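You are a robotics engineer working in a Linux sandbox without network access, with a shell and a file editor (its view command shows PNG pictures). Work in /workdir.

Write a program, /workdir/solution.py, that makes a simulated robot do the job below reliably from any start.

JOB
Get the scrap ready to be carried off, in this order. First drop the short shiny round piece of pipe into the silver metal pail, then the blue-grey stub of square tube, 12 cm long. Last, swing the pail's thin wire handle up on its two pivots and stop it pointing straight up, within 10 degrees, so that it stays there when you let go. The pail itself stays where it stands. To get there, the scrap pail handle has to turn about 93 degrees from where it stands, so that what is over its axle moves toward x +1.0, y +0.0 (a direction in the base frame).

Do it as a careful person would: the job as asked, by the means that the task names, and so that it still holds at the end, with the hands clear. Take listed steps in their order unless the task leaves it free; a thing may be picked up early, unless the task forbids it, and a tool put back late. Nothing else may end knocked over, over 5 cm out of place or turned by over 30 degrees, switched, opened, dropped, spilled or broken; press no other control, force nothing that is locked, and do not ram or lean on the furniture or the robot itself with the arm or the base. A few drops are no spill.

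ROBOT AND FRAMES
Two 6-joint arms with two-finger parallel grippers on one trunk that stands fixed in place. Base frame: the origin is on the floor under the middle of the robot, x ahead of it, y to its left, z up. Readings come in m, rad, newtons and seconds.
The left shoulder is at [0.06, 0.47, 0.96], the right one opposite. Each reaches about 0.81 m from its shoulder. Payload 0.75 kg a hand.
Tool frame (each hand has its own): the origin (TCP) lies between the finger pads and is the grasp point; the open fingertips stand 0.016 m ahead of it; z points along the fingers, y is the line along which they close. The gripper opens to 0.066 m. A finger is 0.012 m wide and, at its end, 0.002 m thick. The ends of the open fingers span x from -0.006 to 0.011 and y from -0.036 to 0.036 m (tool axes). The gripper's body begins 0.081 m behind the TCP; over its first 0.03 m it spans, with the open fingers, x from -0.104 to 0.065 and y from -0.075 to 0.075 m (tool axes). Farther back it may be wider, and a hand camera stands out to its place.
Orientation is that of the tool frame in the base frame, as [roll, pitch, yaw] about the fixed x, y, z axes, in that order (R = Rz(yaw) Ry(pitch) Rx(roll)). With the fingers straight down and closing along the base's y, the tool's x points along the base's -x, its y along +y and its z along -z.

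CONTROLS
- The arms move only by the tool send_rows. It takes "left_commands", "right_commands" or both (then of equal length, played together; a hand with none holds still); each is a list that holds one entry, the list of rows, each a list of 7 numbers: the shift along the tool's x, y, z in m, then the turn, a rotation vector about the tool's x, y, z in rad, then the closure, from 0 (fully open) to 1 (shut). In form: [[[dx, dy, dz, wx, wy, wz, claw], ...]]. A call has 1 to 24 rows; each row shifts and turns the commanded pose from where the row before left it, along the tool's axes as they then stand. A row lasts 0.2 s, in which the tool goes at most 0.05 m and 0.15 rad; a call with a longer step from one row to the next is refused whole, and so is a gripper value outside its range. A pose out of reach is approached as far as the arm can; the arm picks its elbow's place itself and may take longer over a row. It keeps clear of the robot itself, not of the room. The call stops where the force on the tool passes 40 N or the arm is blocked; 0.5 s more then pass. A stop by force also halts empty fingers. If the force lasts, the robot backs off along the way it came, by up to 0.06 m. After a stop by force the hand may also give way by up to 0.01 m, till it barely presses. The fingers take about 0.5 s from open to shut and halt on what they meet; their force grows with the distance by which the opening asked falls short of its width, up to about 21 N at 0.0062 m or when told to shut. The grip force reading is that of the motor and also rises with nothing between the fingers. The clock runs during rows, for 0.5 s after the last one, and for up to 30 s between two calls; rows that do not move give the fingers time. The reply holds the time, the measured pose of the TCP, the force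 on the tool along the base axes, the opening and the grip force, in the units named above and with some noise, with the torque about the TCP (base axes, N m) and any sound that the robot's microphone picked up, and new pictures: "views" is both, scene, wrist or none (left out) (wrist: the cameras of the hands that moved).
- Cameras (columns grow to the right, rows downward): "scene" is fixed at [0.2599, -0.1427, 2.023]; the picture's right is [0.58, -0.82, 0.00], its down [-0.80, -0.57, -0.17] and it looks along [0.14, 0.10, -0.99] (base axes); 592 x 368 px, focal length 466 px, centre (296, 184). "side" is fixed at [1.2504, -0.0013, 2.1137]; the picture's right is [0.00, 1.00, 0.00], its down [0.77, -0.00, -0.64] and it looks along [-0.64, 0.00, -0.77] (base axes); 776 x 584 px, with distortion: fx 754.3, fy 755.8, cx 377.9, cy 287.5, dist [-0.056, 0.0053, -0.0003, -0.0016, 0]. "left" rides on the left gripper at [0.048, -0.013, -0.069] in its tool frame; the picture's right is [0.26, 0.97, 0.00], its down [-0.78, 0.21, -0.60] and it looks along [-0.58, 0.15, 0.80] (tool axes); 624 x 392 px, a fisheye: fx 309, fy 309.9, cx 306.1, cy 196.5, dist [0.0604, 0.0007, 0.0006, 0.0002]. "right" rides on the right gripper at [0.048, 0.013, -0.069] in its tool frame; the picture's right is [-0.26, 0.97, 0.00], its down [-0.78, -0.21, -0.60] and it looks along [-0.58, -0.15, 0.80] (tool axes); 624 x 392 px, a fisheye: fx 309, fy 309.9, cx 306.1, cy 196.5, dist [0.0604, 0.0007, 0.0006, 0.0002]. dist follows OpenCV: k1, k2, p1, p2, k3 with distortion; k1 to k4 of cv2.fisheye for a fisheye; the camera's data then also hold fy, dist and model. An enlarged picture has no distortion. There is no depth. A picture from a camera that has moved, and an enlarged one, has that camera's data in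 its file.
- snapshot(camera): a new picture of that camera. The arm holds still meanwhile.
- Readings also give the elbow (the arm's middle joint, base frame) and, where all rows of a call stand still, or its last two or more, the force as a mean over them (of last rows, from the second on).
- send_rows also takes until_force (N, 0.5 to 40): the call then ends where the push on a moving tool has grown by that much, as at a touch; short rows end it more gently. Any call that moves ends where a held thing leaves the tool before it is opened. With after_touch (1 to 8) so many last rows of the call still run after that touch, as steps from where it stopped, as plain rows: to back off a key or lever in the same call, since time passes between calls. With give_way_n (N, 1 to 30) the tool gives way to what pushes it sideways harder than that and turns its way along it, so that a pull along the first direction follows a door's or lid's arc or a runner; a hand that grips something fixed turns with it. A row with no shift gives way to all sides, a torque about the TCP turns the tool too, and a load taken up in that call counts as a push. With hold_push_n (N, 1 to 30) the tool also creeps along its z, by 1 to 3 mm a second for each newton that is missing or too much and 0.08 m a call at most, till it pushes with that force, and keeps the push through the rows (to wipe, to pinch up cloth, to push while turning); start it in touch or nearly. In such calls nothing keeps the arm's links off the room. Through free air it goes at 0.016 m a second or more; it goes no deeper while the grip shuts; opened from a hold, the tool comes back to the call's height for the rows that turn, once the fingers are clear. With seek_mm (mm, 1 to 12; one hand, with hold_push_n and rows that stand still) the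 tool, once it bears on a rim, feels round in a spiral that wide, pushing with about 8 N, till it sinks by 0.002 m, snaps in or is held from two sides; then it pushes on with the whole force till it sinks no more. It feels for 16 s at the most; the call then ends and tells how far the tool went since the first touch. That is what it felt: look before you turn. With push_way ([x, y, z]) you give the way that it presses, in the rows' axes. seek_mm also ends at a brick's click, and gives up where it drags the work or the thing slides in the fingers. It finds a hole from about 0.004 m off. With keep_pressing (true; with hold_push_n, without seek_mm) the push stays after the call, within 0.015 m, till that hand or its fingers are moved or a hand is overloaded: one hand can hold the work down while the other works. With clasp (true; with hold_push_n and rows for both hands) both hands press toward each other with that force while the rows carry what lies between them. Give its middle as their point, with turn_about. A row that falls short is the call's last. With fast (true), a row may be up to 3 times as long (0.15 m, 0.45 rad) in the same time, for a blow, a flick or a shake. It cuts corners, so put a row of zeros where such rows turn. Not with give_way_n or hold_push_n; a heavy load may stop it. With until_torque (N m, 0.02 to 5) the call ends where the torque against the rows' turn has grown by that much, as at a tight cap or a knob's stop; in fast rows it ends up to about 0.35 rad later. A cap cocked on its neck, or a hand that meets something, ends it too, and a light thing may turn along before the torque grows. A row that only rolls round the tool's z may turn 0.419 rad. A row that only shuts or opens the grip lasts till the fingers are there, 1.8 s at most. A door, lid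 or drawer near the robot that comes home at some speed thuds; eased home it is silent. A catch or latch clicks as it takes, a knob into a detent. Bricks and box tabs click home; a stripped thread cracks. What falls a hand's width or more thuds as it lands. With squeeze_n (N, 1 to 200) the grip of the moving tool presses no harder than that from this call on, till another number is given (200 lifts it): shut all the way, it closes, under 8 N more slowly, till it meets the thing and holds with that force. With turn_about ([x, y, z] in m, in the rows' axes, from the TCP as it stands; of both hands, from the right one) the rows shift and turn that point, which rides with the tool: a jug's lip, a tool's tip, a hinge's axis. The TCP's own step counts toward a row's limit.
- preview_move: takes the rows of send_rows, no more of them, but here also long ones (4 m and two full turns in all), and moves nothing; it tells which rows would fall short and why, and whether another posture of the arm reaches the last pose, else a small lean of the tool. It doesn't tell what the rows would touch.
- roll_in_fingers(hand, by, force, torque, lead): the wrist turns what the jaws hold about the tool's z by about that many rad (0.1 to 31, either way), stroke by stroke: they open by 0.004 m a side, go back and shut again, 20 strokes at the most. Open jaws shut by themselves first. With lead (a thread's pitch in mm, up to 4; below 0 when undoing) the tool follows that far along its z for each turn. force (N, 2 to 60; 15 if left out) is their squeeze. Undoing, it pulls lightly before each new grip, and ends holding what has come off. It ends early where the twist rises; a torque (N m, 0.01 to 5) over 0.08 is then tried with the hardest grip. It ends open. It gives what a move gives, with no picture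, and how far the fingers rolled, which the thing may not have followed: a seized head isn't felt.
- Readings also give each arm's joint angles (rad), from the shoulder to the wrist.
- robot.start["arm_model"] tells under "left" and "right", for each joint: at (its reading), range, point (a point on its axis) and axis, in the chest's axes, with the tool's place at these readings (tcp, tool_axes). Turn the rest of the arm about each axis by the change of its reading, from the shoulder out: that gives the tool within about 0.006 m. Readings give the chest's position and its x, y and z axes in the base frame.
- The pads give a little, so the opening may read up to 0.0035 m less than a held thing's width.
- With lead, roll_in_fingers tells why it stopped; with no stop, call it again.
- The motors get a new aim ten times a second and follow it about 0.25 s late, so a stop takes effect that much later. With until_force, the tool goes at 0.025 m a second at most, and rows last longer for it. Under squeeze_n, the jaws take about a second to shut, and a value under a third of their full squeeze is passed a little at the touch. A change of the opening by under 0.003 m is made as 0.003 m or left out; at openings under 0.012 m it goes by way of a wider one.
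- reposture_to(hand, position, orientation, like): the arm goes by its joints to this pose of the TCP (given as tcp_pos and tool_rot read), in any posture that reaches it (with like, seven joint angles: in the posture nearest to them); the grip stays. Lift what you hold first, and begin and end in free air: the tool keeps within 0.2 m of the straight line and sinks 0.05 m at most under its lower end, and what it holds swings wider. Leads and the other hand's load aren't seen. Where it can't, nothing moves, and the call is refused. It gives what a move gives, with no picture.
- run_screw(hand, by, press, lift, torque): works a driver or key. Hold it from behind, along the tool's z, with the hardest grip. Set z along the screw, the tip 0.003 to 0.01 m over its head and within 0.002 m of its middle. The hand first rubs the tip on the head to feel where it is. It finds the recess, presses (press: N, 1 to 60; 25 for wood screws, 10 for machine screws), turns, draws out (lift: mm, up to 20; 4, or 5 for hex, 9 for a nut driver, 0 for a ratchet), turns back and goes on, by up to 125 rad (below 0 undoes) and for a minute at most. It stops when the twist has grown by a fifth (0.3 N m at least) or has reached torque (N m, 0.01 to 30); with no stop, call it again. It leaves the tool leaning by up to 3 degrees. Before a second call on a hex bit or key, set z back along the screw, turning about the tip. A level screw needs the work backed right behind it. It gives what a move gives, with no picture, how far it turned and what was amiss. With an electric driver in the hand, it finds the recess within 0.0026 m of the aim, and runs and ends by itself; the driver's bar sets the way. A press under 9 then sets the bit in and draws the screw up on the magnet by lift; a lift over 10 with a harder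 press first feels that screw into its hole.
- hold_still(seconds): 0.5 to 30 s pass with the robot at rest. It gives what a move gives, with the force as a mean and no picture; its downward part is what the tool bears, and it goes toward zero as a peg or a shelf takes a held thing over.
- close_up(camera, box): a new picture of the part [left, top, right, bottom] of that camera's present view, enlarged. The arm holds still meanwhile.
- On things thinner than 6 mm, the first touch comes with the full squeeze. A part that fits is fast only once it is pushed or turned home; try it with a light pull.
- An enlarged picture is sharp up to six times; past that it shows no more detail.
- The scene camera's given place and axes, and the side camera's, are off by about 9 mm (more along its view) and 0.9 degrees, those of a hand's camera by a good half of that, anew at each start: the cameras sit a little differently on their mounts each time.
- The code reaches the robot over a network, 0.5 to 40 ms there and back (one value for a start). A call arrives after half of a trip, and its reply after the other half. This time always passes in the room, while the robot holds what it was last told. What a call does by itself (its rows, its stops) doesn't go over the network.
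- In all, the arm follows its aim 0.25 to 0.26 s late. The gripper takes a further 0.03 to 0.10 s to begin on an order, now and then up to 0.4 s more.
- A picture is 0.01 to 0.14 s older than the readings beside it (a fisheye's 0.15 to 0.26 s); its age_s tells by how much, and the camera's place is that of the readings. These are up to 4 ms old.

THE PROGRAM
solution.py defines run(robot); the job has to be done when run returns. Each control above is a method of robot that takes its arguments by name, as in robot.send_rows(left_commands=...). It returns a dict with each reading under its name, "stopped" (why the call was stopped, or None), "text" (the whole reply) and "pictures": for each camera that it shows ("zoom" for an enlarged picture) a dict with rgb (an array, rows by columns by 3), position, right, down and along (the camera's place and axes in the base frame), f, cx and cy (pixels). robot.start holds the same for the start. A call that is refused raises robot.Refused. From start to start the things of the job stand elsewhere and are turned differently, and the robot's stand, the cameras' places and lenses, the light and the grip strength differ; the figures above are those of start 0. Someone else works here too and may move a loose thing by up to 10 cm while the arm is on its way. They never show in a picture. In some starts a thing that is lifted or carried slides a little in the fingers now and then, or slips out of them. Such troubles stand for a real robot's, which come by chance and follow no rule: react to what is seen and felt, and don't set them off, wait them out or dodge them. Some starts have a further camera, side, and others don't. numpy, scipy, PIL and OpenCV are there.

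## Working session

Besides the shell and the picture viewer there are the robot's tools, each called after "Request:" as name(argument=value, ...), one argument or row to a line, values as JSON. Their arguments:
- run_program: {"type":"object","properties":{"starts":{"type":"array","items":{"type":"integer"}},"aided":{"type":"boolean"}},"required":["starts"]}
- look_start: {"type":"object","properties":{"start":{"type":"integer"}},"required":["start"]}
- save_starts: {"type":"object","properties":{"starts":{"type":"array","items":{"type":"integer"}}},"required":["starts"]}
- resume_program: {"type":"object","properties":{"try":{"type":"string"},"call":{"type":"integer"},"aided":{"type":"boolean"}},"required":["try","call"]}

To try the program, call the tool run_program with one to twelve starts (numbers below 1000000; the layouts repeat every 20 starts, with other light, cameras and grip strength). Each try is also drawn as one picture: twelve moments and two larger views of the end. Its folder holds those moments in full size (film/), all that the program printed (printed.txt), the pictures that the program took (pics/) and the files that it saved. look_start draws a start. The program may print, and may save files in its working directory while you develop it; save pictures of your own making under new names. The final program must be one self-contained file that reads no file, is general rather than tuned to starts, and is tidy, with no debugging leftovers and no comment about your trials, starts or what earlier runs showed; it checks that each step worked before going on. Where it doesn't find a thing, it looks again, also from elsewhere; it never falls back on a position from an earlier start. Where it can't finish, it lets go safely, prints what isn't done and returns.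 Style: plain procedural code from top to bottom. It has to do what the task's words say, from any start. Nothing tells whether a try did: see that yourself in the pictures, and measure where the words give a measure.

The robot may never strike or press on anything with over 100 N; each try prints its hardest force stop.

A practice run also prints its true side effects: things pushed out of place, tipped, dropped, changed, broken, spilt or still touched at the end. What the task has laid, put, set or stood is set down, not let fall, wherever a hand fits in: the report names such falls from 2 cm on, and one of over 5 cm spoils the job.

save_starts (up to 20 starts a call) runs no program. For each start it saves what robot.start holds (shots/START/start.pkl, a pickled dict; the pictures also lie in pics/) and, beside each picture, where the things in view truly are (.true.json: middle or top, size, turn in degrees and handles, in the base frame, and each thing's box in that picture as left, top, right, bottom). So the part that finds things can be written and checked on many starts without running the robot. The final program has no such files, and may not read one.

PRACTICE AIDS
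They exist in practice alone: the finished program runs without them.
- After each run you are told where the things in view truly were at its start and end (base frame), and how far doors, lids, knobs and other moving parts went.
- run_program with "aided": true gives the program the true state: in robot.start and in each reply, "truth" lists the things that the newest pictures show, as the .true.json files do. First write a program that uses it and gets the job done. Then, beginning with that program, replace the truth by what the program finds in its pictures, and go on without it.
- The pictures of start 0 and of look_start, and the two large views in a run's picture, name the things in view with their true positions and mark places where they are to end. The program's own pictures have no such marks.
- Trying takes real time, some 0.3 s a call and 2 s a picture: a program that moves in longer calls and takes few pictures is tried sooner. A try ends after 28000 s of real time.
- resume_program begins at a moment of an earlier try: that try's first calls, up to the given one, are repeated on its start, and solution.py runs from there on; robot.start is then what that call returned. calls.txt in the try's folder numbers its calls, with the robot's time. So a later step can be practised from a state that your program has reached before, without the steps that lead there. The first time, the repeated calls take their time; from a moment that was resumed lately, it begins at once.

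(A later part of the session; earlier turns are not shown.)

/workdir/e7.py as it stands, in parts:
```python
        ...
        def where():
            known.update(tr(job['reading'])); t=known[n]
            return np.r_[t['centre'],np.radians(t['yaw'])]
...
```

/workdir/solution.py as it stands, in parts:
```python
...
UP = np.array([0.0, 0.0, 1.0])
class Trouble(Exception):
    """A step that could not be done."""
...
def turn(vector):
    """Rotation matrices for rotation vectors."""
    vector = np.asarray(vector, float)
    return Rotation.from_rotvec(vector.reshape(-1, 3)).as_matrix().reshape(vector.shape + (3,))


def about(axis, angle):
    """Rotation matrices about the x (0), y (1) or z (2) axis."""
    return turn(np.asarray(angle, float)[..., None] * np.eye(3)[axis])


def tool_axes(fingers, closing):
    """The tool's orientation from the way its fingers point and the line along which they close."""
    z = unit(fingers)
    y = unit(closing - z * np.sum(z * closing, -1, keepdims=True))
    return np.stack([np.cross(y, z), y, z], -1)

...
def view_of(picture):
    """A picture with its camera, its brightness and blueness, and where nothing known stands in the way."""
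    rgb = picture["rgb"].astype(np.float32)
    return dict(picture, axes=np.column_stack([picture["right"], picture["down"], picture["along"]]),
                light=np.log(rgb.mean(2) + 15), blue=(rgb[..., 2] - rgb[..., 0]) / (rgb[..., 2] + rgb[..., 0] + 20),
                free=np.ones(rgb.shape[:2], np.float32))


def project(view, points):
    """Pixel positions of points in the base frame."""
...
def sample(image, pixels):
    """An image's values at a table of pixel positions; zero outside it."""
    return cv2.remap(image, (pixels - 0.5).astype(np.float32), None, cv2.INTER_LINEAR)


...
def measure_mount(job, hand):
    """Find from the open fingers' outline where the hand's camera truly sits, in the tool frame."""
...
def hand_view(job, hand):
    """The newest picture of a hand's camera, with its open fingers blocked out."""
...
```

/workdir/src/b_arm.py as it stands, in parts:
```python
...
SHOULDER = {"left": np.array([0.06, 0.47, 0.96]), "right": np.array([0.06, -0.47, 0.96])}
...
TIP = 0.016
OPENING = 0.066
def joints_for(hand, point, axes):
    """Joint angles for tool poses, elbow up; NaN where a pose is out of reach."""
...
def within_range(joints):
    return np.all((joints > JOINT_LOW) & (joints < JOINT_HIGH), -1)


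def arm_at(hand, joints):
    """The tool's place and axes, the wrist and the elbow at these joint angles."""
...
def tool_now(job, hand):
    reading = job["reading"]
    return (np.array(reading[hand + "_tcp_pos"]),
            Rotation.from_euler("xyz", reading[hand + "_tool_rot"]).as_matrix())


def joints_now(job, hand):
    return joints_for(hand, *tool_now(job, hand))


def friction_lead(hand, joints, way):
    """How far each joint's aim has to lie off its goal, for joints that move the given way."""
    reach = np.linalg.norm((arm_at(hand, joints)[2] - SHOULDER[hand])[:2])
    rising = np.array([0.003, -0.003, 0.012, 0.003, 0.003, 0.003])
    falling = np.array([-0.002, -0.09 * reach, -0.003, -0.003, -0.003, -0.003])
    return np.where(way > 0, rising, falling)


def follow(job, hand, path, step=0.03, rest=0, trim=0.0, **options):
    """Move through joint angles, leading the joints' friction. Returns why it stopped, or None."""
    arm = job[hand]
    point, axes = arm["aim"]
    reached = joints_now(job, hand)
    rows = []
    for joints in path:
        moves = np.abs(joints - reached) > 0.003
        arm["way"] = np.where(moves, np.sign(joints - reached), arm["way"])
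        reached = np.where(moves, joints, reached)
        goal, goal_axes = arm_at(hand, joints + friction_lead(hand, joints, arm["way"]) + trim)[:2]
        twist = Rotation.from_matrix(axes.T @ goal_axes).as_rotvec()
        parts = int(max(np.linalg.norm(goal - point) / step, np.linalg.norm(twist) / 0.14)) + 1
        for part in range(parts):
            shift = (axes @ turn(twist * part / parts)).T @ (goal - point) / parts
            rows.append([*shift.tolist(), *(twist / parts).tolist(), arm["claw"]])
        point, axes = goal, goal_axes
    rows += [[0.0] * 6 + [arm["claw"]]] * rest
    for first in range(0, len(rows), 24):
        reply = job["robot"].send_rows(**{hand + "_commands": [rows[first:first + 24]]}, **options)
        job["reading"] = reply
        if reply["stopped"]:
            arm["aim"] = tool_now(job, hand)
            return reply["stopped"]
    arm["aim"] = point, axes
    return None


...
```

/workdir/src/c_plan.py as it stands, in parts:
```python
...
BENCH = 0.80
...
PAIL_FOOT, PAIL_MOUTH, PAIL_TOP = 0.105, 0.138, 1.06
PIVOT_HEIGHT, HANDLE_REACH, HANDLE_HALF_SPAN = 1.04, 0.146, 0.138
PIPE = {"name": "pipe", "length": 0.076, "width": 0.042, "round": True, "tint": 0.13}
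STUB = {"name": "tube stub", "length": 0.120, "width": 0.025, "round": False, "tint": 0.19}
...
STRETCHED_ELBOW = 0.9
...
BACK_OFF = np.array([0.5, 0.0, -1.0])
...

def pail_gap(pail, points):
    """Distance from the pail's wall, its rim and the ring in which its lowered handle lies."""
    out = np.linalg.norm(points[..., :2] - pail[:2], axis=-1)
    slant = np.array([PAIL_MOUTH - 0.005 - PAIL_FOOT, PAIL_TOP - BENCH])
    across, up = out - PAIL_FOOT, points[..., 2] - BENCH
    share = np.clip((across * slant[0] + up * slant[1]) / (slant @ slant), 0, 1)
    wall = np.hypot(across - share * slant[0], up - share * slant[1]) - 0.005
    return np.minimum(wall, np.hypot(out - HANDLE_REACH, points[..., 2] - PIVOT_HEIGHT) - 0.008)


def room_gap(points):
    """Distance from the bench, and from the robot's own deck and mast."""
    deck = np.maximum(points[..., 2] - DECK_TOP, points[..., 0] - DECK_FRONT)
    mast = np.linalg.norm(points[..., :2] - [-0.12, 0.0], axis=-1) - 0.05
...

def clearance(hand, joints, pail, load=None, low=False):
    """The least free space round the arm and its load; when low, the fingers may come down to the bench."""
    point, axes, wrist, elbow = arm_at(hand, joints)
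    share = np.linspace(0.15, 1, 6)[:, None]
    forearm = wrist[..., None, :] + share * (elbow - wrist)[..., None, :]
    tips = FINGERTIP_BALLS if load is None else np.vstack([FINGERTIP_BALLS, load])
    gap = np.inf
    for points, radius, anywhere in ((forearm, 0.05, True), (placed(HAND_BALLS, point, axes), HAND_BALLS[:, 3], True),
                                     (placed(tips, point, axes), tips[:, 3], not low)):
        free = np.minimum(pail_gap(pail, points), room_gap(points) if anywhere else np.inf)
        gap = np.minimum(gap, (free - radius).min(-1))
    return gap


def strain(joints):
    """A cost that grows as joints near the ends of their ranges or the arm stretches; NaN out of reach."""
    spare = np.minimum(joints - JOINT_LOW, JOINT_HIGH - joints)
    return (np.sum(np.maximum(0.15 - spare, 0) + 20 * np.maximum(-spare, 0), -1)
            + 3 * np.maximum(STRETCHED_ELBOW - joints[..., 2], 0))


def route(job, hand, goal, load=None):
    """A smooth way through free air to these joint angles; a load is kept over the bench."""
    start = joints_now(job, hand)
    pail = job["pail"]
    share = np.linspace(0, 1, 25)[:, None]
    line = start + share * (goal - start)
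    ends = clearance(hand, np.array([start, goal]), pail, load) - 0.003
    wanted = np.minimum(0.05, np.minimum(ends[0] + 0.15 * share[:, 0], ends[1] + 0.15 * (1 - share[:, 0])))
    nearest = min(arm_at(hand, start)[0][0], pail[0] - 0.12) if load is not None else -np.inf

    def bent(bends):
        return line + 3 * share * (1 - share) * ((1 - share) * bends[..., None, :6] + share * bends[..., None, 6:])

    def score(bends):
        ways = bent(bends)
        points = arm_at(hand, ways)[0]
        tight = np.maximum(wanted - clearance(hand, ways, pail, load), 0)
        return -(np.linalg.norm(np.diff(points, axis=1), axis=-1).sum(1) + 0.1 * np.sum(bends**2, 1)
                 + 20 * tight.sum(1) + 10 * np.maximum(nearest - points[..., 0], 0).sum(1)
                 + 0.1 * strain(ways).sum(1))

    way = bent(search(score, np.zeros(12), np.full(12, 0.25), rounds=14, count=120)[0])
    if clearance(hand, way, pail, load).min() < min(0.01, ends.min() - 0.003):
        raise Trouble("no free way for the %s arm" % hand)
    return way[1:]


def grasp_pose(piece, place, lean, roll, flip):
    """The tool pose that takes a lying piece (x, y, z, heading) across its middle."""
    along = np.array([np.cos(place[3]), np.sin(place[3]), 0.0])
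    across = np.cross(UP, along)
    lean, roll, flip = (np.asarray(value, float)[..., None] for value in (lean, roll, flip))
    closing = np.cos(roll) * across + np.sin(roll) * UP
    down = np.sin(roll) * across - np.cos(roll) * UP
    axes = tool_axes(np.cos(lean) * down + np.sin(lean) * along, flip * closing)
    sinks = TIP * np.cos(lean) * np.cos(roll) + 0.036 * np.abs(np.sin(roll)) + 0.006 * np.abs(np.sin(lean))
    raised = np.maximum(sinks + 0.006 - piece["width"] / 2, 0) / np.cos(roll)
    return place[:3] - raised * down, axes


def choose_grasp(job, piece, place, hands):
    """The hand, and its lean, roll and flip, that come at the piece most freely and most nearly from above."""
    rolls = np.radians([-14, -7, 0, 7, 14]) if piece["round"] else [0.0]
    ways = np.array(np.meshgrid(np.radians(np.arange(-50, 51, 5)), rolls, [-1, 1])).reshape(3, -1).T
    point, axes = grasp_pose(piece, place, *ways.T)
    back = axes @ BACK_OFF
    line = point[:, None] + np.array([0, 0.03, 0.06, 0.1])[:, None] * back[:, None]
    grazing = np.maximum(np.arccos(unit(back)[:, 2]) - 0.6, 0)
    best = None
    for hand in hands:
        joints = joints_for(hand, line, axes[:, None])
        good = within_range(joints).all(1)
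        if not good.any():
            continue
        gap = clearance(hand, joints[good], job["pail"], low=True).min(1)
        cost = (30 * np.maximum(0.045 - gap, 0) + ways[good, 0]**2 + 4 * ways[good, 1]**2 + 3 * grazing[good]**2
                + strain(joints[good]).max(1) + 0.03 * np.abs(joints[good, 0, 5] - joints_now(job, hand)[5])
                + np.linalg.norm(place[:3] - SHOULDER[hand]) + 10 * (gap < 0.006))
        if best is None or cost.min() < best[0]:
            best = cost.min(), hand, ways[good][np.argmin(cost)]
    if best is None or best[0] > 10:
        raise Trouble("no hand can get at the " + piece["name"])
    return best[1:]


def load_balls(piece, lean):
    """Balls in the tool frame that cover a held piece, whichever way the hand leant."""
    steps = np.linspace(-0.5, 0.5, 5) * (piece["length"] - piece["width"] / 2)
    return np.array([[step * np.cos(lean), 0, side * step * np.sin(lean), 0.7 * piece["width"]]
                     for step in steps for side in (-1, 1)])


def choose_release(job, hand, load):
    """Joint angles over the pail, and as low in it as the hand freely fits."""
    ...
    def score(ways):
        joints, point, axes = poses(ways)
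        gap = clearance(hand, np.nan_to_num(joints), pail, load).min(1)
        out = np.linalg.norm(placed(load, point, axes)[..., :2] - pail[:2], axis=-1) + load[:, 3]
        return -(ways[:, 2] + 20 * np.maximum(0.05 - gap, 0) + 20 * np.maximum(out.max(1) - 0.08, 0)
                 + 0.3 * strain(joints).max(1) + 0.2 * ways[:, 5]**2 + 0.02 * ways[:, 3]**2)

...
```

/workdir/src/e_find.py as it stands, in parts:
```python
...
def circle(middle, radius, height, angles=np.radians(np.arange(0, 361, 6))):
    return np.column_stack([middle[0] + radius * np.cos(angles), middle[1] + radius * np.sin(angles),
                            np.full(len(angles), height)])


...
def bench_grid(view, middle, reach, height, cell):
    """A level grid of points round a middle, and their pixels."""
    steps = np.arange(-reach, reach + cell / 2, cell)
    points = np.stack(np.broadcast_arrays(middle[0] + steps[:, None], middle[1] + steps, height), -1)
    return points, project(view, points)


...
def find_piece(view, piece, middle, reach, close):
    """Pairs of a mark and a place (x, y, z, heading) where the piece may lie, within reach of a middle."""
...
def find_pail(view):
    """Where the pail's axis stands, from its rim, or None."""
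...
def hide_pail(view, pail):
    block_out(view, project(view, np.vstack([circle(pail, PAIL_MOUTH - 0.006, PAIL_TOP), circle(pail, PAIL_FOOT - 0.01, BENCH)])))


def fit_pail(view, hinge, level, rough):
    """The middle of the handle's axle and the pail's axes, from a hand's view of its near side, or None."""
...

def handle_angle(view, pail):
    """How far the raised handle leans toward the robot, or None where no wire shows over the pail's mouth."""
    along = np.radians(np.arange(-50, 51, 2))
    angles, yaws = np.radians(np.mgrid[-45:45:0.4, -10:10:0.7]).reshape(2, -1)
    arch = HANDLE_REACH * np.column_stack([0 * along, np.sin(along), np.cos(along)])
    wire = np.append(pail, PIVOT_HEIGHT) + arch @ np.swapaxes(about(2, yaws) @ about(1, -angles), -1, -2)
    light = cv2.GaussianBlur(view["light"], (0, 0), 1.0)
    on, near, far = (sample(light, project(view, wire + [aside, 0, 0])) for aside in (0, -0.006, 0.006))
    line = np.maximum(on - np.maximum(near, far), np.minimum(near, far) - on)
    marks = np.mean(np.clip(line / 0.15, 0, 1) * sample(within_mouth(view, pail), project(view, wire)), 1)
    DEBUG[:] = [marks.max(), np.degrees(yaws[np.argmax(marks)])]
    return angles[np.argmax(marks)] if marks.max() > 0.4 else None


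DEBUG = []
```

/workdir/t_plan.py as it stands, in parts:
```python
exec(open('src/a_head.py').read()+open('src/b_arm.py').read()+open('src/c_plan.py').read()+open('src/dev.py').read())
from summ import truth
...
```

```bash
cd /workdir && python - <<'E'
s=open('src/b_arm.py').read()
old=s[s.index('def follow'):]
new='''def follow(job, hand, path, step=0.03, rest=0, look=False, **options):
    """Move through joint angles, leading the joints' friction. Returns why it stopped, or None."""
    arm = job[hand]
    point, axes = arm["aim"]
    reached = joints_now(job, hand)
    rows = []
    for joints in path:
        moves = np.abs(joints - reached) > 0.003
        arm["way"] = np.where(moves, np.sign(joints - reached), arm["way"])
        reached = np.where(moves, joints, reached)
        goal, goal_axes = arm_at(hand, joints + friction_lead(hand, joints, arm["way"]))[:2]
        twist = Rotation.from_matrix(axes.T @ goal_axes).as_rotvec()
        parts = int(max(np.linalg.norm(goal - point) / step, np.linalg.norm(twist) / 0.14)) + 1
        for part in range(parts):
            shift = (axes @ turn(twist * part / parts)).T @ (goal - point) / parts
            rows.append([*shift.tolist(), *(twist / parts).tolist(), arm["claw"]])
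        point, axes = goal, goal_axes
    rows += [[0.0] * 6 + [arm["claw"]]] * (rest + look)
    for first in range(0, len(rows), 24):
        if look and first + 24 >= len(rows):
            options["views"] = "wrist"
        job["reading"] = job["robot"].send_rows(**{hand + "_commands": [rows[first:first + 24]]}, **options)
        if job["reading"]["stopped"]:
            arm["aim"] = tool_now(job, hand)
            return job["reading"]["stopped"]
    arm["aim"] = point, axes
    return None


def sweep(job, hand, path, step=0.012, look=False):
    """Move slowly through joint angles close to things."""
    if not within_range(path).all():
        raise Trouble("the way is out of the %s arm's reach" % hand)
    stopped = follow(job, hand, path, step, look=look)
    if stopped:
        raise Trouble("the %s arm stopped: %s" % (hand, stopped))


def slide(job, hand, point, axes, step=0.012, look=False):
    """Move the tool slowly along a straight line."""
    start, start_axes = tool_now(job, hand)
    twist = Rotation.from_matrix(start_axes.T @ axes).as_rotvec()
    count = int(max(np.linalg.norm(point - start) / (0.7 * step), np.linalg.norm(twist) / 0.1)) + 1
    share = np.arange(1, count + 1)[:, None] / count
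    sweep(job, hand, joints_for(hand, start + share * (point - start), start_axes @ turn(share * twist)), step, look)


def set_jaws(job, hand, width, **options):
    """Open or shut the jaws to a width. Returns the width that they reach."""
    job[hand]["claw"] = float(1 - width / OPENING)
    follow(job, hand, [], rest=5, **options)
    return job["reading"][hand + "_grip_width"]
'''
open('src/b_arm.py','w').write(s.replace(old,new))

s=open('src/c_plan.py').read()
s=s.replace('''def pail_gap(pail, points):
    """Distance from the pail's wall, its rim and the ring in which its lowered handle lies."""
    out = np.linalg.norm(points[..., :2] - pail[:2], axis=-1)
''','''def pail_gap(job, points):
    """Distance from the pail's wall, the ring in which its lowered handle lies and its raised handle."""
    off = points - np.append(job["pail"], PIVOT_HEIGHT)
    out = np.linalg.norm(off[..., :2], axis=-1)
''').replace('''    wall = np.hypot(across - share * slant[0], up - share * slant[1]) - 0.005
    return np.minimum(wall, np.hypot(out - HANDLE_REACH, points[..., 2] - PIVOT_HEIGHT) - 0.008)
''','''    wall = np.hypot(across - share * slant[0], up - share * slant[1]) - 0.005
    gap = np.minimum(wall, np.hypot(out - HANDLE_REACH, off[..., 2]) - 0.008)
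    if job["raised"]:
        beyond = np.maximum(np.linalg.norm(off[..., 1:], axis=-1) - HANDLE_REACH, 0)
        gap = np.minimum(gap, np.hypot(off[..., 0], beyond) - 0.02)
    return gap
''')
s=s.replace("def clearance(hand, joints, pail, load=None, low=False):","def clearance(job, hand, joints, load=None, low=False):").replace("pail_gap(pail, points), room","pail_gap(job, points), room")
s=s.replace("clearance(hand, np.array([start, goal]), pail, load)","clearance(job, hand, np.array([start, goal]), load)").replace("clearance(hand, ways, pail, load)","clearance(job, hand, ways, load)").replace("clearance(hand, way, pail, load)","clearance(job, hand, way, load)")
s=s.replace('clearance(hand, joints[good], job["pail"], low=True)','clearance(job, hand, joints[good], low=True)').replace("clearance(hand, np.nan_to_num(joints), pail, load)","clearance(job, hand, np.nan_to_num(joints), load)")
s=s.replace('''    start = joints_now(job, hand)
    pail = job["pail"]
    share = np.linspace(0, 1, 25)[:, None]
''','''    if not within_range(goal):
        raise Trouble("the place is out of the %s arm's reach" % hand)
    start = joints_now(job, hand)
    share = np.linspace(0, 1, int(np.clip(np.abs(goal - start).max() / 0.05, 6, 25)))[:, None]
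''').replace("pail[0] - 0.12) if load",'job["pail"][0] - 0.12) if load')
s=s.replace("PIVOT_HEIGHT, HANDLE_REACH, HANDLE_HALF_SPAN = 1.04, 0.146, 0.138","PIVOT_HEIGHT, HANDLE_REACH = 1.04, 0.146")
s=s.replace('''def grasp_pose(''','''def travel(job, hand, goal, load=None, look=False):
    """Go through free air to these joint angles; once more, and slower, if the arm is stopped by force."""
    for step in (0.03, 0.015):
        stopped = follow(job, hand, route(job, hand, goal, load), step, look=look)
        if not stopped:
            return
        if "left the tool" in stopped:
            break
    raise Trouble("the %s arm stopped: %s" % (hand, stopped))


def grasp_pose(''')
open('src/c_plan.py','w').write(s)

s=open('src/e_find.py').read()
s=s.replace('''def handle_angle(''','''def pail_floor(view, pail):
    """The brightness of the pail's floor, as a map about its middle."""
    points, pixels = bench_grid(view, pail, PAIL_FOOT, BENCH + 0.015, 0.002)
    inside = np.linalg.norm(points[..., :2] - pail, axis=-1) < PAIL_FOOT
    return sample(cv2.GaussianBlur(view["light"], (0, 0), 1.0), pixels) * inside


def floor_change(before, after):
    """The area over which the pail's floor looks different, thin fringes aside."""
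    change = after - before
    change = np.abs(change - np.median(change[before > 0])) > 0.15
    return cv2.morphologyEx(change.astype(np.uint8), cv2.MORPH_OPEN, np.ones((4, 4))).sum() * 0.002**2


def handle_angle(''')
open('src/e_find.py','w').write(s)
E
cat > src/f_job.py <<'E'

# ---------------------------------------------------------------- looking round

def fixed_view(job, camera):
    return view_of(job["robot"].snapshot(camera=camera)["pictures"][camera])


def locate_pail(job):
    """Find where the pail stands now."""
    for camera in ("scene", "scene", "side"):
        pail = find_pail(fixed_view(job, camera)) if camera in job["robot"].start["pictures"] else None
        if pail is not None:
            job["pail"] = pail
            return
    raise Trouble("the pail is not to be seen")


def look_into_pail(job):
    """An enlarged view of the pail from above, and where the pail stands in it."""
    scene = view_of(job["robot"].start["pictures"]["scene"])
    for _ in range(2):
        pixels = project(scene, circle(job["pail"], 0.19, PAIL_TOP))
        box = np.append(np.maximum(pixels.min(0), 0), np.minimum(pixels.max(0), scene["light"].shape[::-1]))
        view = view_of(job["robot"].close_up(camera="scene", box=box.astype(int).tolist())["pictures"]["zoom"])
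        pail = find_pail(view)
        if pail is not None:
            job["pail"] = pail
            return view, pail
        locate_pail(job)
    raise Trouble("the pail's inside is not to be seen")


def park(job, hand):
    if np.abs(joints_now(job, hand) - job[hand]["home"]).max() > 0.1:
        travel(job, hand, job[hand]["home"])


def bench_views(job):
    """Views of the bench: first from the fixed cameras, then from the hands, carried round the pail."""
    for camera in ("scene", "side"):
        if camera in job["robot"].start["pictures"]:
            yield fixed_view(job, camera)
    for hand, side in (("left", 1), ("right", -1)):
        follow(job, hand, [], look=True)
        yield hand_view(job, hand)
        for ahead, aside, heading in ((-0.18, 0.26, 0.0), (-0.08, 0.3, -0.9), (-0.08, 0.3, 0.9)):
            point = np.append(job["pail"] + [ahead, side * aside], 1.08)
            joints = joints_for(hand, point, about(2, side * heading) @ about(1, np.pi))
            if within_range(joints) and strain(joints) < 0.2 and clearance(job, hand, joints) > 0.05:
                travel(job, hand, joints, look=True)
                yield hand_view(job, hand)
                yield fixed_view(job, "scene")
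        park(job, hand)


def look_for(job, piece, least, misses):
    """The piece's likeliest place, or None. Places where a close look showed nothing count for less."""
    best, best_place = least, None
    for view in bench_views(job):
        hide_pail(view, job["pail"])
        for mark, place in find_piece(view, piece, job["pail"], 0.55, close=False):
            mark -= 0.15 * sum(np.linalg.norm(place[:2] - miss[:2]) < 0.04 for miss in misses)
            if mark > best:
                best, best_place = mark, place
        if best_place is not None and best > 0.38:
            break
    for hand in SHOULDER:
        park(job, hand)
    return best_place


# ---------------------------------------------------------------- the scrap

def come_close(job, hand, piece, place):
    """Bring the open hand over the piece till two looks agree. Returns its place and the way to take it, or None."""
    back, seen_before = 0.1, False
    way = choose_grasp(job, piece, place, [hand])[1]
    for _ in range(8):
        point, axes = grasp_pose(piece, place, *way)
        travel(job, hand, joints_for(hand, point + back * axes @ BACK_OFF, axes), look=True)
        mark, seen = max(find_piece(hand_view(job, hand), piece, place, 0.13, close=True),
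                         key=lambda found: found[0], default=(0, None))
        if mark < 0.42:
            if back > 0.1:
                return None
            back += 0.05
            continue
        shift, twist = seen[:3] - place[:3], (seen[3] - place[3] + np.pi / 2) % np.pi - np.pi / 2
        place = np.append(seen[:3], place[3] + twist)
        if back < 0.1 and np.linalg.norm(shift) < 0.012 and abs(twist) < 0.12:
            return place, way
        stayed = np.linalg.norm(shift[:2]) < 0.045 and abs(twist) < 0.3
        if stayed and not seen_before:
            # The fixed camera errs alike for the piece and the pail beside it.
            job["pail"] = job["pail"] + shift[:2]
        if not (stayed and seen_before):
            way = choose_grasp(job, piece, place, [hand])[1]
        back, seen_before = 0.05 if stayed else 0.1, True
    raise Trouble("the %s does not lie still" % piece["name"])


def holds(job, hand, piece):
    return -0.007 < job["reading"][hand + "_grip_width"] - piece["width"] < 0.004


def carry_to_pail(job, hand, piece, place, way):
    """Take the piece and bring it over the pail's mouth; where that fails, lay it back."""
    load = load_balls(piece, way[0])
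    point, axes = grasp_pose(piece, place, *way)
    slide(job, hand, point, axes)
    set_jaws(job, hand, 0)
    if not holds(job, hand, piece):
        raise Trouble("the fingers did not close on the " + piece["name"])
    try:
        slide(job, hand, point + 0.06 * UP, axes, step=0.025)
        locate_pail(job)
        for _ in range(3):
            release = choose_release(job, hand, load)
            travel(job, hand, release[0], load)
            aimed_at = job["pail"]
            locate_pail(job)
            if np.linalg.norm(job["pail"] - aimed_at) < 0.015:
                sweep(job, hand, release[1:], step=0.02)
                return
        raise Trouble("the pail does not stand still")
    except Trouble:
        follow(job, hand, [], rest=2)
        if holds(job, hand, piece):
            travel(job, hand, joints_for(hand, point + 0.06 * UP, axes), load)
            slide(job, hand, point, axes)
        raise


def let_go(job, hand):
    """Open the hand, lift it clear if it is down at the bench, and park it."""
    set_jaws(job, hand, OPENING)
    point, axes = tool_now(job, hand)
    if point[2] < BENCH + 0.07:
        slide(job, hand, point + 0.06 * axes @ BACK_OFF, axes, step=0.025)
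    park(job, hand)


def drop_into_pail(job, piece):
    floor = pail_floor(*look_into_pail(job))
    misses, over_mouth, reason = [], False, "it is not to be seen"
    for _ in range(8):
        place = look_for(job, piece, 0.47 if over_mouth else 0.2, misses)
        if place is None:
            if over_mouth:
                # It left the hand over the mouth and is not on the bench: the pail's wall hides it.
                return
            break
        hand = None
        try:
            hand = choose_grasp(job, piece, place, list(SHOULDER))[0]
            found = come_close(job, hand, piece, place)
            if found:
                carry_to_pail(job, hand, piece, *found)
        except Trouble as trouble:
            found, reason = None, str(trouble)
            print("%s: %s" % (piece["name"], reason))
        if not found:
            misses.append(place)
        if hand:
            point = tool_now(job, hand)[0]
            over_mouth |= np.linalg.norm(point[:2] - job["pail"]) < PAIL_MOUTH
            let_go(job, hand)
        if floor_change(floor, pail_floor(*look_into_pail(job))) > 0.2 * piece["length"] * piece["width"]:
            return
    raise Trouble(reason)


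# ---------------------------------------------------------------- the handle

# The fingertips have to pass outside the rim and yet reach under the lowered wire.
PINCH_RADIUS, PINCH_HEIGHT = 0.141, 0.015
FINGERTIP = np.array([0.0025, 0.0, TIP])
WIRE_SQUEEZE, WIRE_DEPTH = 5, 0.015
CLEAR_OF_RIM = np.radians(70)


def look_at_side(job, hand, hinge, level, rough=False):
    """The pail's pose as this hand sees it, and the fingertips' place on the pail's axes."""
    for _ in range(2):
        pose = fit_pail(hand_view(job, hand), hinge, level, rough)
        if pose:
            point, axes = tool_now(job, hand)
            return (*pose, (point + axes @ FINGERTIP - pose[0]) @ pose[1])
        follow(job, hand, [], look=True)
        rough = True
    raise Trouble("the %s hand's camera does not make out the pail's side" % hand)


def pinch_lowered_wire(job, hand, attempt):
    """Pinch the lowered wire between the fingertips. Returns the fingertips' place on the pail's axes."""
    facing = tool_axes([1, 0, 0], UP if hand == "left" else -UP)
    hinge, level = np.append(job["pail"], PIVOT_HEIGHT), np.eye(3)

    def pose_at(radius):
        return hinge + level @ ([-radius, 0, PINCH_HEIGHT] - facing @ FINGERTIP), level @ facing

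    travel(job, hand, joints_for(hand, *pose_at(0.24 + 0.015 * (attempt % 2))), look=True)
    hinge, level, tips = look_at_side(job, hand, hinge, level, rough=True)
    slide(job, hand, *pose_at(0.185), look=True)
    hinge, level, tips = look_at_side(job, hand, hinge, level)
    wanted, lag = PINCH_RADIUS, 0.0
    for _ in range(6):
        for radius in (0.16, wanted - lag):
            slide(job, hand, *pose_at(radius), step=0.009, look=True)
            hinge, level, tips = look_at_side(job, hand, hinge, level)
        off = np.hypot(*tips[:2]) - wanted
        if abs(off) > 0.002:
            lag = np.clip(lag + 0.8 * off, -0.005, 0.005)
            continue
        set_jaws(job, hand, 0, squeeze_n=WIRE_SQUEEZE)
        follow(job, hand, [], rest=3)
        width = job["reading"][hand + "_grip_width"]
        if 0.0015 < width < 0.007:
            return tips
        set_jaws(job, hand, OPENING)
        wanted += 0.002 if width > 0.004 else -0.002
    raise Trouble("the fingers did not get hold of the wire")


def on_arc(arc, angles, depth):
    """Joint angles that hold the wire this deep in the fingers, at these leans of the handle."""
    angles = np.asarray(angles, float)
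    axes = about(2, np.clip(1 - angles / CLEAR_OF_RIM, 0, 1)[..., None][..., 0] * arc["yaw"]) @ arc["axes"]
    wire = arc["hinge"] + HANDLE_REACH * np.stack([-np.sin(angles), 0 * angles, np.cos(angles)], -1)
    return joints_for(arc["hand"], wire + (depth - TIP) * axes[..., 2], axes)


def lift_off_rim(job, hand, tips):
    """Lift the pinched wire over the rim and slide the fingers farther round it. Returns the arc it swings on."""
    point, axes = tool_now(job, hand)
    arc = {"hand": hand, "axes": axes, "hinge": point + TIP * axes[:, 2] - tips * [1, 0, 1]}
    # The hand turns toward the pail's middle on the way up, as far as eases the arm's reach.
    yaws = np.radians(np.arange(0, 31, 5)) * (-1 if hand == "left" else 1)
    joints = np.array([on_arc(dict(arc, yaw=yaw), np.linspace(CLEAR_OF_RIM, -0.1, 8), WIRE_DEPTH) for yaw in yaws])
    cost = np.max(strain(joints) + np.maximum(STRETCHED_ELBOW + 0.25 - joints[..., 2], 0), 1) + 0.1 * np.abs(yaws)
    arc["yaw"] = yaws[np.argmin(np.nan_to_num(cost, nan=np.inf))]
    angle = np.arccos(tips[2] / HANDLE_REACH)
    sweep(job, hand, on_arc(arc, np.linspace(angle, CLEAR_OF_RIM, 5)[1:], HANDLE_REACH * np.sin(angle) + tips[0]))
    set_jaws(job, hand, 0.016)
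    sweep(job, hand, on_arc(arc, [CLEAR_OF_RIM], WIRE_DEPTH), step=0.005)
    return arc


def swing_upright(job, arc, angle):
    """Grip the wire that lies between the fingers and swing it till the fixed camera shows it upright."""
    hand = arc["hand"]
    set_jaws(job, hand, 0, squeeze_n=WIRE_SQUEEZE)
    follow(job, hand, [], rest=3)
    if not 0.0008 < job["reading"][hand + "_grip_width"] < 0.007:
        raise Trouble("the wire is not between the fingers")
    job["raised"] = True
    sweep(job, hand, on_arc(arc, np.linspace(angle, 0, int(abs(angle) / 0.08) + 2)[1:], WIRE_DEPTH), step=0.015)
    for _ in range(3):
        angle = handle_angle(*look_into_pail(job))
        if angle is None or abs(angle) < np.radians(4.5):
            return
        arc["hinge"] = arc["hinge"] + [np.clip(HANDLE_REACH * np.sin(angle), -0.02, 0.02), 0, 0]
        sweep(job, hand, on_arc(arc, [0.0], WIRE_DEPTH), step=0.006)


def leave_handle(job, hand):
    """Open the hand, draw it straight back from the wire and park it."""
    set_jaws(job, hand, OPENING)
    point, axes = tool_now(job, hand)
    if np.linalg.norm(point[:2] - job["pail"]) < 0.2:
        slide(job, hand, point - [0.03 + 0.07 * (point[0] > job["pail"][0] - 0.07), 0, 0], axes, step=0.02)
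    park(job, hand)


def raise_handle(job):
    arc, angle, reason = None, None, "it does not stay upright"
    locate_pail(job)
    hand = "left" if job["pail"][1] > 0.025 else "right"
    for attempt in range(5):
        try:
            if angle is None or arc is None:
                job["raised"] = False
                arc, angle = lift_off_rim(job, hand, pinch_lowered_wire(job, hand, attempt)), CLEAR_OF_RIM
            else:
                travel(job, hand, on_arc(arc, angle, -0.07))
                slide(job, hand, *arm_at(hand, on_arc(arc, angle, WIRE_DEPTH))[:2])
            swing_upright(job, arc, angle)
        except Trouble as trouble:
            reason = str(trouble)
            print("handle: " + reason)
        leave_handle(job, hand)
        angle = handle_angle(*look_into_pail(job))
        if angle is not None and abs(angle) < np.radians(7):
            return
    raise Trouble(reason)


# ---------------------------------------------------------------- the job

def run(robot):
    job = {"robot": robot, "reading": robot.start, "raised": False}
    for hand in SHOULDER:
        job[hand] = {"aim": tool_now(job, hand), "home": joints_now(job, hand), "way": np.ones(6), "claw": 0.0}
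        measure_mount(job, hand)
    to_do = ["drop the pipe into the pail", "drop the tube stub into the pail", "stand the handle upright"]
    try:
        locate_pail(job)
        for piece in (PIPE, STUB):
            drop_into_pail(job, piece)
            print("done: " + to_do.pop(0))
        raise_handle(job)
        print("done: " + to_do.pop(0))
    except (Trouble, robot.Refused) as trouble:
        for hand in SHOULDER:
            set_jaws(job, hand, OPENING)
        print("not done: %s (%s)" % ("; ".join(to_do), trouble))
E
cat > src/dev.py <<'E'

import pickle,functools
np.set_printoptions(precision=4,suppress=True,linewidth=200)
LOG=[];K={}
def keep(tag,r,**k): LOG.append((tag,dict(r,**k)))
def save(): pickle.dump(LOG,open('log.pkl','wb'))
def tr(r): return {t['name']:t for t in r.get('truth',[])}
def new_job(robot):
    job={"robot":robot,"reading":robot.start,"raised":False}
    for hand in SHOULDER: job[hand]={"aim":tool_now(job,hand),"home":joints_now(job,hand),"way":np.ones(6),"claw":0.0}
    return job
E
cat > trace.py <<'E'

def wrap(name,say):
    f=globals()[name]
    def g(*a,**k):
        r=f(*a,**k); m=say(r,*a,**k)
        if m: print('   ',m)
        return r
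    globals()[name]=g
def small(v): return {k:x for k,x in v.items() if k not in('light','blue')}
def s_piece(r,view,piece,middle,reach,close):
    keep('piece',dict(view=dict(small(view),free=view['free'].astype(np.uint8)),piece=piece,middle=middle,reach=reach,close=close,found=r))
    r=sorted(r,key=lambda f:-f[0])
    return '%s %s '%(piece['name'],'close' if close else 'far')+' | '.join('%.2f %s %.0f'%(m,(p[:3]*1000).round().astype(int),np.degrees(p[3])) for m,p in r[:2 if len(r)>1 and r[1][0]>.3 else 1])
wrap('find_piece',s_piece)
wrap('floor_change',lambda r,a,b:(keep('floor',dict(a=a,b=b)),'floor %.0f mm2'%(r*1e6))[1])
wrap('handle_angle',lambda r,v,p:(keep('zoom',dict(pictures={'zoom':small(v)})),'angle %s %.2f'%(None if r is None else np.degrees(r).round(1),DEBUG[0]))[1])
def s_side(r,job,hand,*a,**k): return 'tips %s min %.2f'%((np.array([np.hypot(*r[2][:2]),*r[2][1:]])*1000).round(1),DEBUG[0][1:7].min())
wrap('look_at_side',s_side)
wrap('fit_pail',lambda r,v,h,l,rough:None if r else (keep('nofit',dict(view=small(v),hinge=h,level=l)),'NOFIT %s'%DEBUG)[1])
wrap('set_jaws',lambda r,job,hand,w,**k:None if w else '%s shut %.4f t %.0f F %s'%(hand,r,job['reading']['time'],job['reading'][hand+'_wrist_force']))
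FMAX=[0]
def s_follow(r,job,hand,*a,**k):
    F=np.linalg.norm(job['reading'][hand+'_wrist_force']); FMAX[0]=max(FMAX[0],F)
    if r: return 'STOP %s at %s q %s'%(r[:90],tool_now(job,hand)[0],joints_now(job,hand).round(2))
wrap('follow',s_follow)
wrap('lift_off_rim',lambda r,*a:'yaw %.0f'%np.degrees(r['yaw']))
_run=run
def run(robot):
    keep('start',robot.start)
    try: _run(robot)
    finally: save(); print('    Fmax %.0f'%FMAX[0])
E
cat > build.sh <<'E'
#!/bin/sh
cat src/[a-f]_*.py src/dev.py "$@" > solution.py
E
./build.sh trace.py; python -c "import solution"; python -m pyflakes solution.py 2>&1 | head
```

```text
python3.13: No module named pyflakes
```

Request:
run_program(
  starts=[100,101,102,103],
)

```text
start 100: the program ran to its end; ended at 104 s after 50 calls; force stops 0; side effects: none; picture: runs/013_start100/film.png
truly, at the start (base frame, m): pipe offcut middle [0.464, 0.14, 0.821], turned -161.0 degrees; scrap pail middle [0.57, -0.05, 0.93], turned -90.0 degrees; marked tube stub middle [0.43, -0.29, 0.812], turned -90.0 degrees; scrap pail handle middle [0.477, -0.05, 1.035], turned to 93.0 degrees (shut 93.0, open -93.0); lid middle [0.5, 0.57, 0.919], turned -90.0 degrees; paint brush middle [0.37, 0.55, 0.808], turned -88.0 degrees; primer tin middle [0.5, 0.57, 0.858], turned -90.0 degrees; rag middle [0.492, 0.356, 0.804], its own corners [[0.367, 0.447, 0.802], [0.403, 0.231, 0.804], [0.618, 0.269, 0.803], [0.584, 0.479, 0.803]], 100% lying open
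truly, at the end (base frame, m): pipe offcut middle [0.548, -0.072, 0.825], turned 133.0 degrees; scrap pail middle [0.567, -0.049, 0.93], turned -89.0 degrees; marked tube stub middle [0.588, -0.016, 0.836], turned -137.0 degrees; scrap pail handle middle [0.566, -0.048, 1.133], turned to 0.7 degrees (shut 93.0, open -93.0); lid middle [0.5, 0.57, 0.919], turned -90.0 degrees; paint brush middle [0.37, 0.55, 0.808], turned -88.0 degrees; primer tin middle [0.5, 0.57, 0.858], turned -90.0 degrees; rag middle [0.492, 0.356, 0.804], its own corners [[0.367, 0.447, 0.802], [0.403, 0.231, 0.804], [0.618, 0.269, 0.803], [0.584, 0.479, 0.803]], 100% lying open
truly, parts that move: scrap pail handle turns from 93 (shut) to -93 (open) degrees: 93 at the start, 0.7 to 93 on the way, 0.7 at the end
    pipe far 0.63 [459 142 821] 17
    pipe close 0.62 [472 130 827] 20
    pipe close 0.56 [468 130 825] 19
    left shut 0.0416 t 12 F [-10.6, 8.2, 1.1]
    floor 3752 mm2
done: drop the pipe into the pail
    tube stub far 0.61 [ 415 -289  812] 88 | 0.55 [ 720 -372  812] 137
    tube stub close 0.58 [ 428 -299  807] 89
    tube stub close 0.59 [ 429 -296  809] 89
    right shut 0.0244 t 40 F [-8.0, -3.3, 3.6]
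    floor 8312 mm2
done: drop the tube stub into the pail
    tips [256.1  -0.9   4.7] min 0.60
    tips [186.5  -5.6  18.3] min 0.61
    tips [160.   -2.1  15.7] min 0.62
    tips [141.   -0.4  15.8] min 0.60
    right shut 0.0040 t 80 F [-2.0, -4.8, 2.0]
    yaw 25
    right shut 0.0016 t 89 F [-8.1, -17.3, 0.2]
    angle -1.4 0.70
    angle -1.4 0.86
done: stand the handle upright
    Fmax 29

start 101: the program ran to its end; ended at 109 s after 53 calls; force stops 0; side effects: none; picture: runs/013_start101/film.png
truly, at the start (base frame, m): pipe offcut middle [0.421, 0.235, 0.821], turned -153.0 degrees; scrap pail middle [0.47, 0.0, 0.93], turned -90.0 degrees; marked tube stub middle [0.33, -0.24, 0.812], turned -90.0 degrees; scrap pail handle middle [0.377, 0.0, 1.035], turned to 93.0 degrees (shut 93.0, open -93.0); lid middle [0.4, 0.62, 0.919], turned -90.0 degrees; primer tin middle [0.4, 0.62, 0.858], turned -90.0 degrees; paint brush middle [0.27, 0.6, 0.808], turned -88.0 degrees; rag middle [0.392, 0.406, 0.804], its own corners [[0.267, 0.497, 0.802], [0.303, 0.281, 0.804], [0.518, 0.319, 0.803], [0.484, 0.529, 0.803]], 100% lying open; wire brush middle [0.56, 0.6, 0.82], turned -87.0 degrees
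truly, at the end (base frame, m): pipe offcut middle [0.505, -0.049, 0.825], turned -53.0 degrees; scrap pail middle [0.468, -0.001, 0.93], turned -89.0 degrees; marked tube stub middle [0.498, 0.014, 0.816], turned -148.0 degrees; scrap pail handle middle [0.466, -0.001, 1.133], turned to 0.9 degrees (shut 93.0, open -93.0); lid middle [0.4, 0.62, 0.919], turned -90.0 degrees; primer tin middle [0.4, 0.62, 0.858], turned -90.0 degrees; paint brush middle [0.27, 0.6, 0.808], turned -88.0 degrees; rag middle [0.392, 0.406, 0.804], its own corners [[0.267, 0.497, 0.802], [0.303, 0.281, 0.804], [0.518, 0.319, 0.803], [0.484, 0.529, 0.803]], 100% lying open; wire brush middle [0.56, 0.6, 0.82], turned -87.0 degrees
truly, parts that move: scrap pail handle turns from 93 (shut) to -93 (open) degrees: 93 at the start, 0.9 to 93 on the way, 0.9 at the end
    pipe far 0.62 [423 239 821] 27
    pipe close 0.64 [422 218 827] 32
    pipe close 0.60 [419 223 824] 32
    left shut 0.0413 t 13 F [-1.1, 2.6, 7.3]
    floor 3764 mm2
done: drop the pipe into the pail
    tube stub far 0.60 [ 330 -241  812] 89 | 0.44 [ 642 -320  812] 138
    tube stub close 0.60 [ 328 -244  811] 88
    tube stub close 0.60 [ 329 -244  812] 88
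    right shut 0.0244 t 44 F [-10.3, -8.7, 2.9]
    floor 2924 mm2
done: drop the tube stub into the pail
    tips [256.2  22.4   5.3] min 0.55
    tips [184.8  -2.3  13.3] min 0.55
    tips [160.4  -5.8  12.5] min 0.59
    tips [140.3  -0.2  12.3] min 0.52
    right shut 0.0039 t 85 F [-2.4, -9.3, -0.3]
    yaw 10
    right shut 0.0022 t 94 F [-4.3, -13.0, -0.3]
    angle 0.2 0.72
    angle -0.6 0.80
done: stand the handle upright
    Fmax 32

start 102: the program ran to its end; ended at 133 s after 66 calls; force stops 0; side effects: none; picture: runs/013_start102/film.png
truly, at the start (base frame, m): pipe offcut middle [0.353, 0.315, 0.821], turned 135.0 degrees; scrap pail middle [0.52, 0.1, 0.93], turned -90.0 degrees; marked tube stub middle [0.38, -0.14, 0.812], turned -90.0 degrees; scrap pail handle middle [0.427, 0.1, 1.035], turned to 93.0 degrees (shut 93.0, open -93.0); lid middle [0.45, 0.72, 0.919], turned -90.0 degrees; rag middle [0.442, 0.506, 0.804], its own corners [[0.317, 0.597, 0.802], [0.353, 0.381, 0.804], [0.568, 0.419, 0.803], [0.534, 0.629, 0.803]], 100% lying open; paint brush middle [0.32, 0.7, 0.808], turned -88.0 degrees; primer tin middle [0.45, 0.72, 0.858], turned -90.0 degrees
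truly, at the end (base frame, m): pipe offcut middle [0.569, 0.067, 0.825], turned -38.0 degrees; scrap pail middle [0.519, 0.1, 0.93], turned -90.0 degrees; marked tube stub middle [0.527, 0.141, 0.816], turned -144.0 degrees; scrap pail handle middle [0.517, 0.1, 1.133], turned to 1.3 degrees (shut 93.0, open -93.0); lid middle [0.45, 0.72, 0.919], turned -90.0 degrees; rag middle [0.442, 0.506, 0.804], its own corners [[0.317, 0.597, 0.802], [0.353, 0.381, 0.804], [0.568, 0.419, 0.803], [0.534, 0.629, 0.803]], 100% lying open; paint brush middle [0.32, 0.7, 0.808], turned -88.0 degrees; primer tin middle [0.45, 0.72, 0.858], turned -90.0 degrees
truly, parts that move: scrap pail handle turns from 93 (shut) to -93 (open) degrees: 93 at the start, 1.3 to 93 on the way, 1.3 at the end
    pipe far 0.53 [365 314 821] 135
    pipe close 0.58 [358 313 823] 136
    pipe close 0.57 [356 312 823] 136
    left shut 0.0413 t 12 F [-10.4, 4.2, 2.9]
    STOP stopped in row 1 (left hand): the held thing left the tool; the commanded pose is now the  at [0.3569 0.3164 0.8868] q [-0.45 -0.    2.2  -0.06  0.78  0.35]
pipe: the left arm stopped: stopped in row 1 (left hand): the held thing left the tool; the commanded pose is now the measured one
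    floor 0 mm2
    pipe far 0.56 [376 317 821] 138
    pipe close 0.59 [368 317 824] 136
    pipe close 0.60 [409 260 823] 128
    pipe close 0.61 [407 265 822] 129
    pipe close 0.61 [405 266 822] 129
    left shut 0.0413 t 44 F [-1.0, 0.6, 5.3]
    floor 3548 mm2
done: drop the pipe into the pail
    tube stub far 0.53 [ 393 -139  812] 90 | 0.35 [ 699 -214  812] 137
    tube stub close 0.61 [ 379 -135  809] 92
    tube stub close 0.61 [ 379 -136  810] 91
    right shut 0.0242 t 73 F [-8.3, -9.3, 2.8]
    floor 3544 mm2
done: drop the tube stub into the pail
    tips [223.   20.1  19.4] min 0.62
    tips [186.2   2.   17.7] min 0.66
    tips [160.6   1.7  17.8] min 0.64
    tips [140.9   4.3  18.2] min 0.58
    left shut 0.0041 t 110 F [-1.6, 8.0, 2.5]
    yaw -0
    left shut 0.0024 t 118 F [-4.5, 12.3, 0.8]
    angle 1.4 0.50
    angle 1.0 0.56
done: stand the handle upright
    Fmax 29

start 103: the program ran to its end; ended at 110 s after 53 calls; force stops 0; side effects: none; picture: runs/013_start103/film.png
truly, at the start (base frame, m): pipe offcut middle [0.508, 0.261, 0.821], turned -167.0 degrees; scrap pail middle [0.52, 0.05, 0.93], turned -90.0 degrees; marked tube stub middle [0.38, -0.19, 0.812], turned -90.0 degrees; scrap pail handle middle [0.427, 0.05, 1.035], turned to 93.0 degrees (shut 93.0, open -93.0); lid middle [0.45, 0.67, 0.919], turned -90.0 degrees; rag middle [0.442, 0.456, 0.804], its own corners [[0.317, 0.547, 0.802], [0.353, 0.331, 0.804], [0.568, 0.369, 0.803], [0.534, 0.579, 0.803]], 100% lying open; paint brush middle [0.32, 0.65, 0.808], turned -88.0 degrees; primer tin middle [0.45, 0.67, 0.858], turned -90.0 degrees
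truly, at the end (base frame, m): pipe offcut middle [0.519, 0.032, 0.842], turned -86.0 degrees; scrap pail middle [0.521, 0.051, 0.93], turned -90.0 degrees; marked tube stub middle [0.517, 0.082, 0.816], turned 137.0 degrees; scrap pail handle middle [0.519, 0.051, 1.133], turned to 1.0 degrees (shut 93.0, open -93.0); lid middle [0.45, 0.67, 0.919], turned -90.0 degrees; rag middle [0.442, 0.456, 0.804], its own corners [[0.317, 0.547, 0.802], [0.353, 0.331, 0.804], [0.568, 0.369, 0.803], [0.534, 0.579, 0.803]], 100% lying open; paint brush middle [0.32, 0.65, 0.808], turned -88.0 degrees; primer tin middle [0.45, 0.67, 0.858], turned -90.0 degrees
truly, parts that move: scrap pail handle turns from 93 (shut) to -93 (open) degrees: 93 at the start, 1 to 93 on the way, 1 at the end
    pipe far 0.57 [491 248 821] 14
    pipe close 0.59 [514 258 818] 16
    pipe close 0.56 [512 258 817] 16
    left shut 0.0417 t 12 F [5.8, -0.2, 6.8]
    floor 2972 mm2
done: drop the pipe into the pail
    tube stub far 0.58 [ 364 -208  812] 90 | 0.40 [ 675 -285  812] 139
    tube stub close 0.60 [ 379 -184  812] 90
    tube stub close 0.61 [ 429 -175  812] 95
    tube stub close 0.63 [ 430 -174  812] 95
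    tube stub close 0.64 [ 430 -176  813] 95
    right shut 0.0244 t 45 F [-7.2, -5.5, 1.7]
    floor 2136 mm2
done: drop the tube stub into the pail
    tips [243.8  16.5  17.8] min 0.58
    tips [185.1  -0.2  11.8] min 0.52
    tips [157.9   1.1  13.1] min 0.52
    tips [140.2   2.2  14.5] min 0.54
    left shut 0.0039 t 85 F [-3.4, 12.0, 1.3]
    yaw -10
    left shut 0.0020 t 94 F [-3.0, 8.3, 1.8]
    angle -1.0 0.56
    angle -1.0 0.62
done: stand the handle upright
    Fmax 29
```

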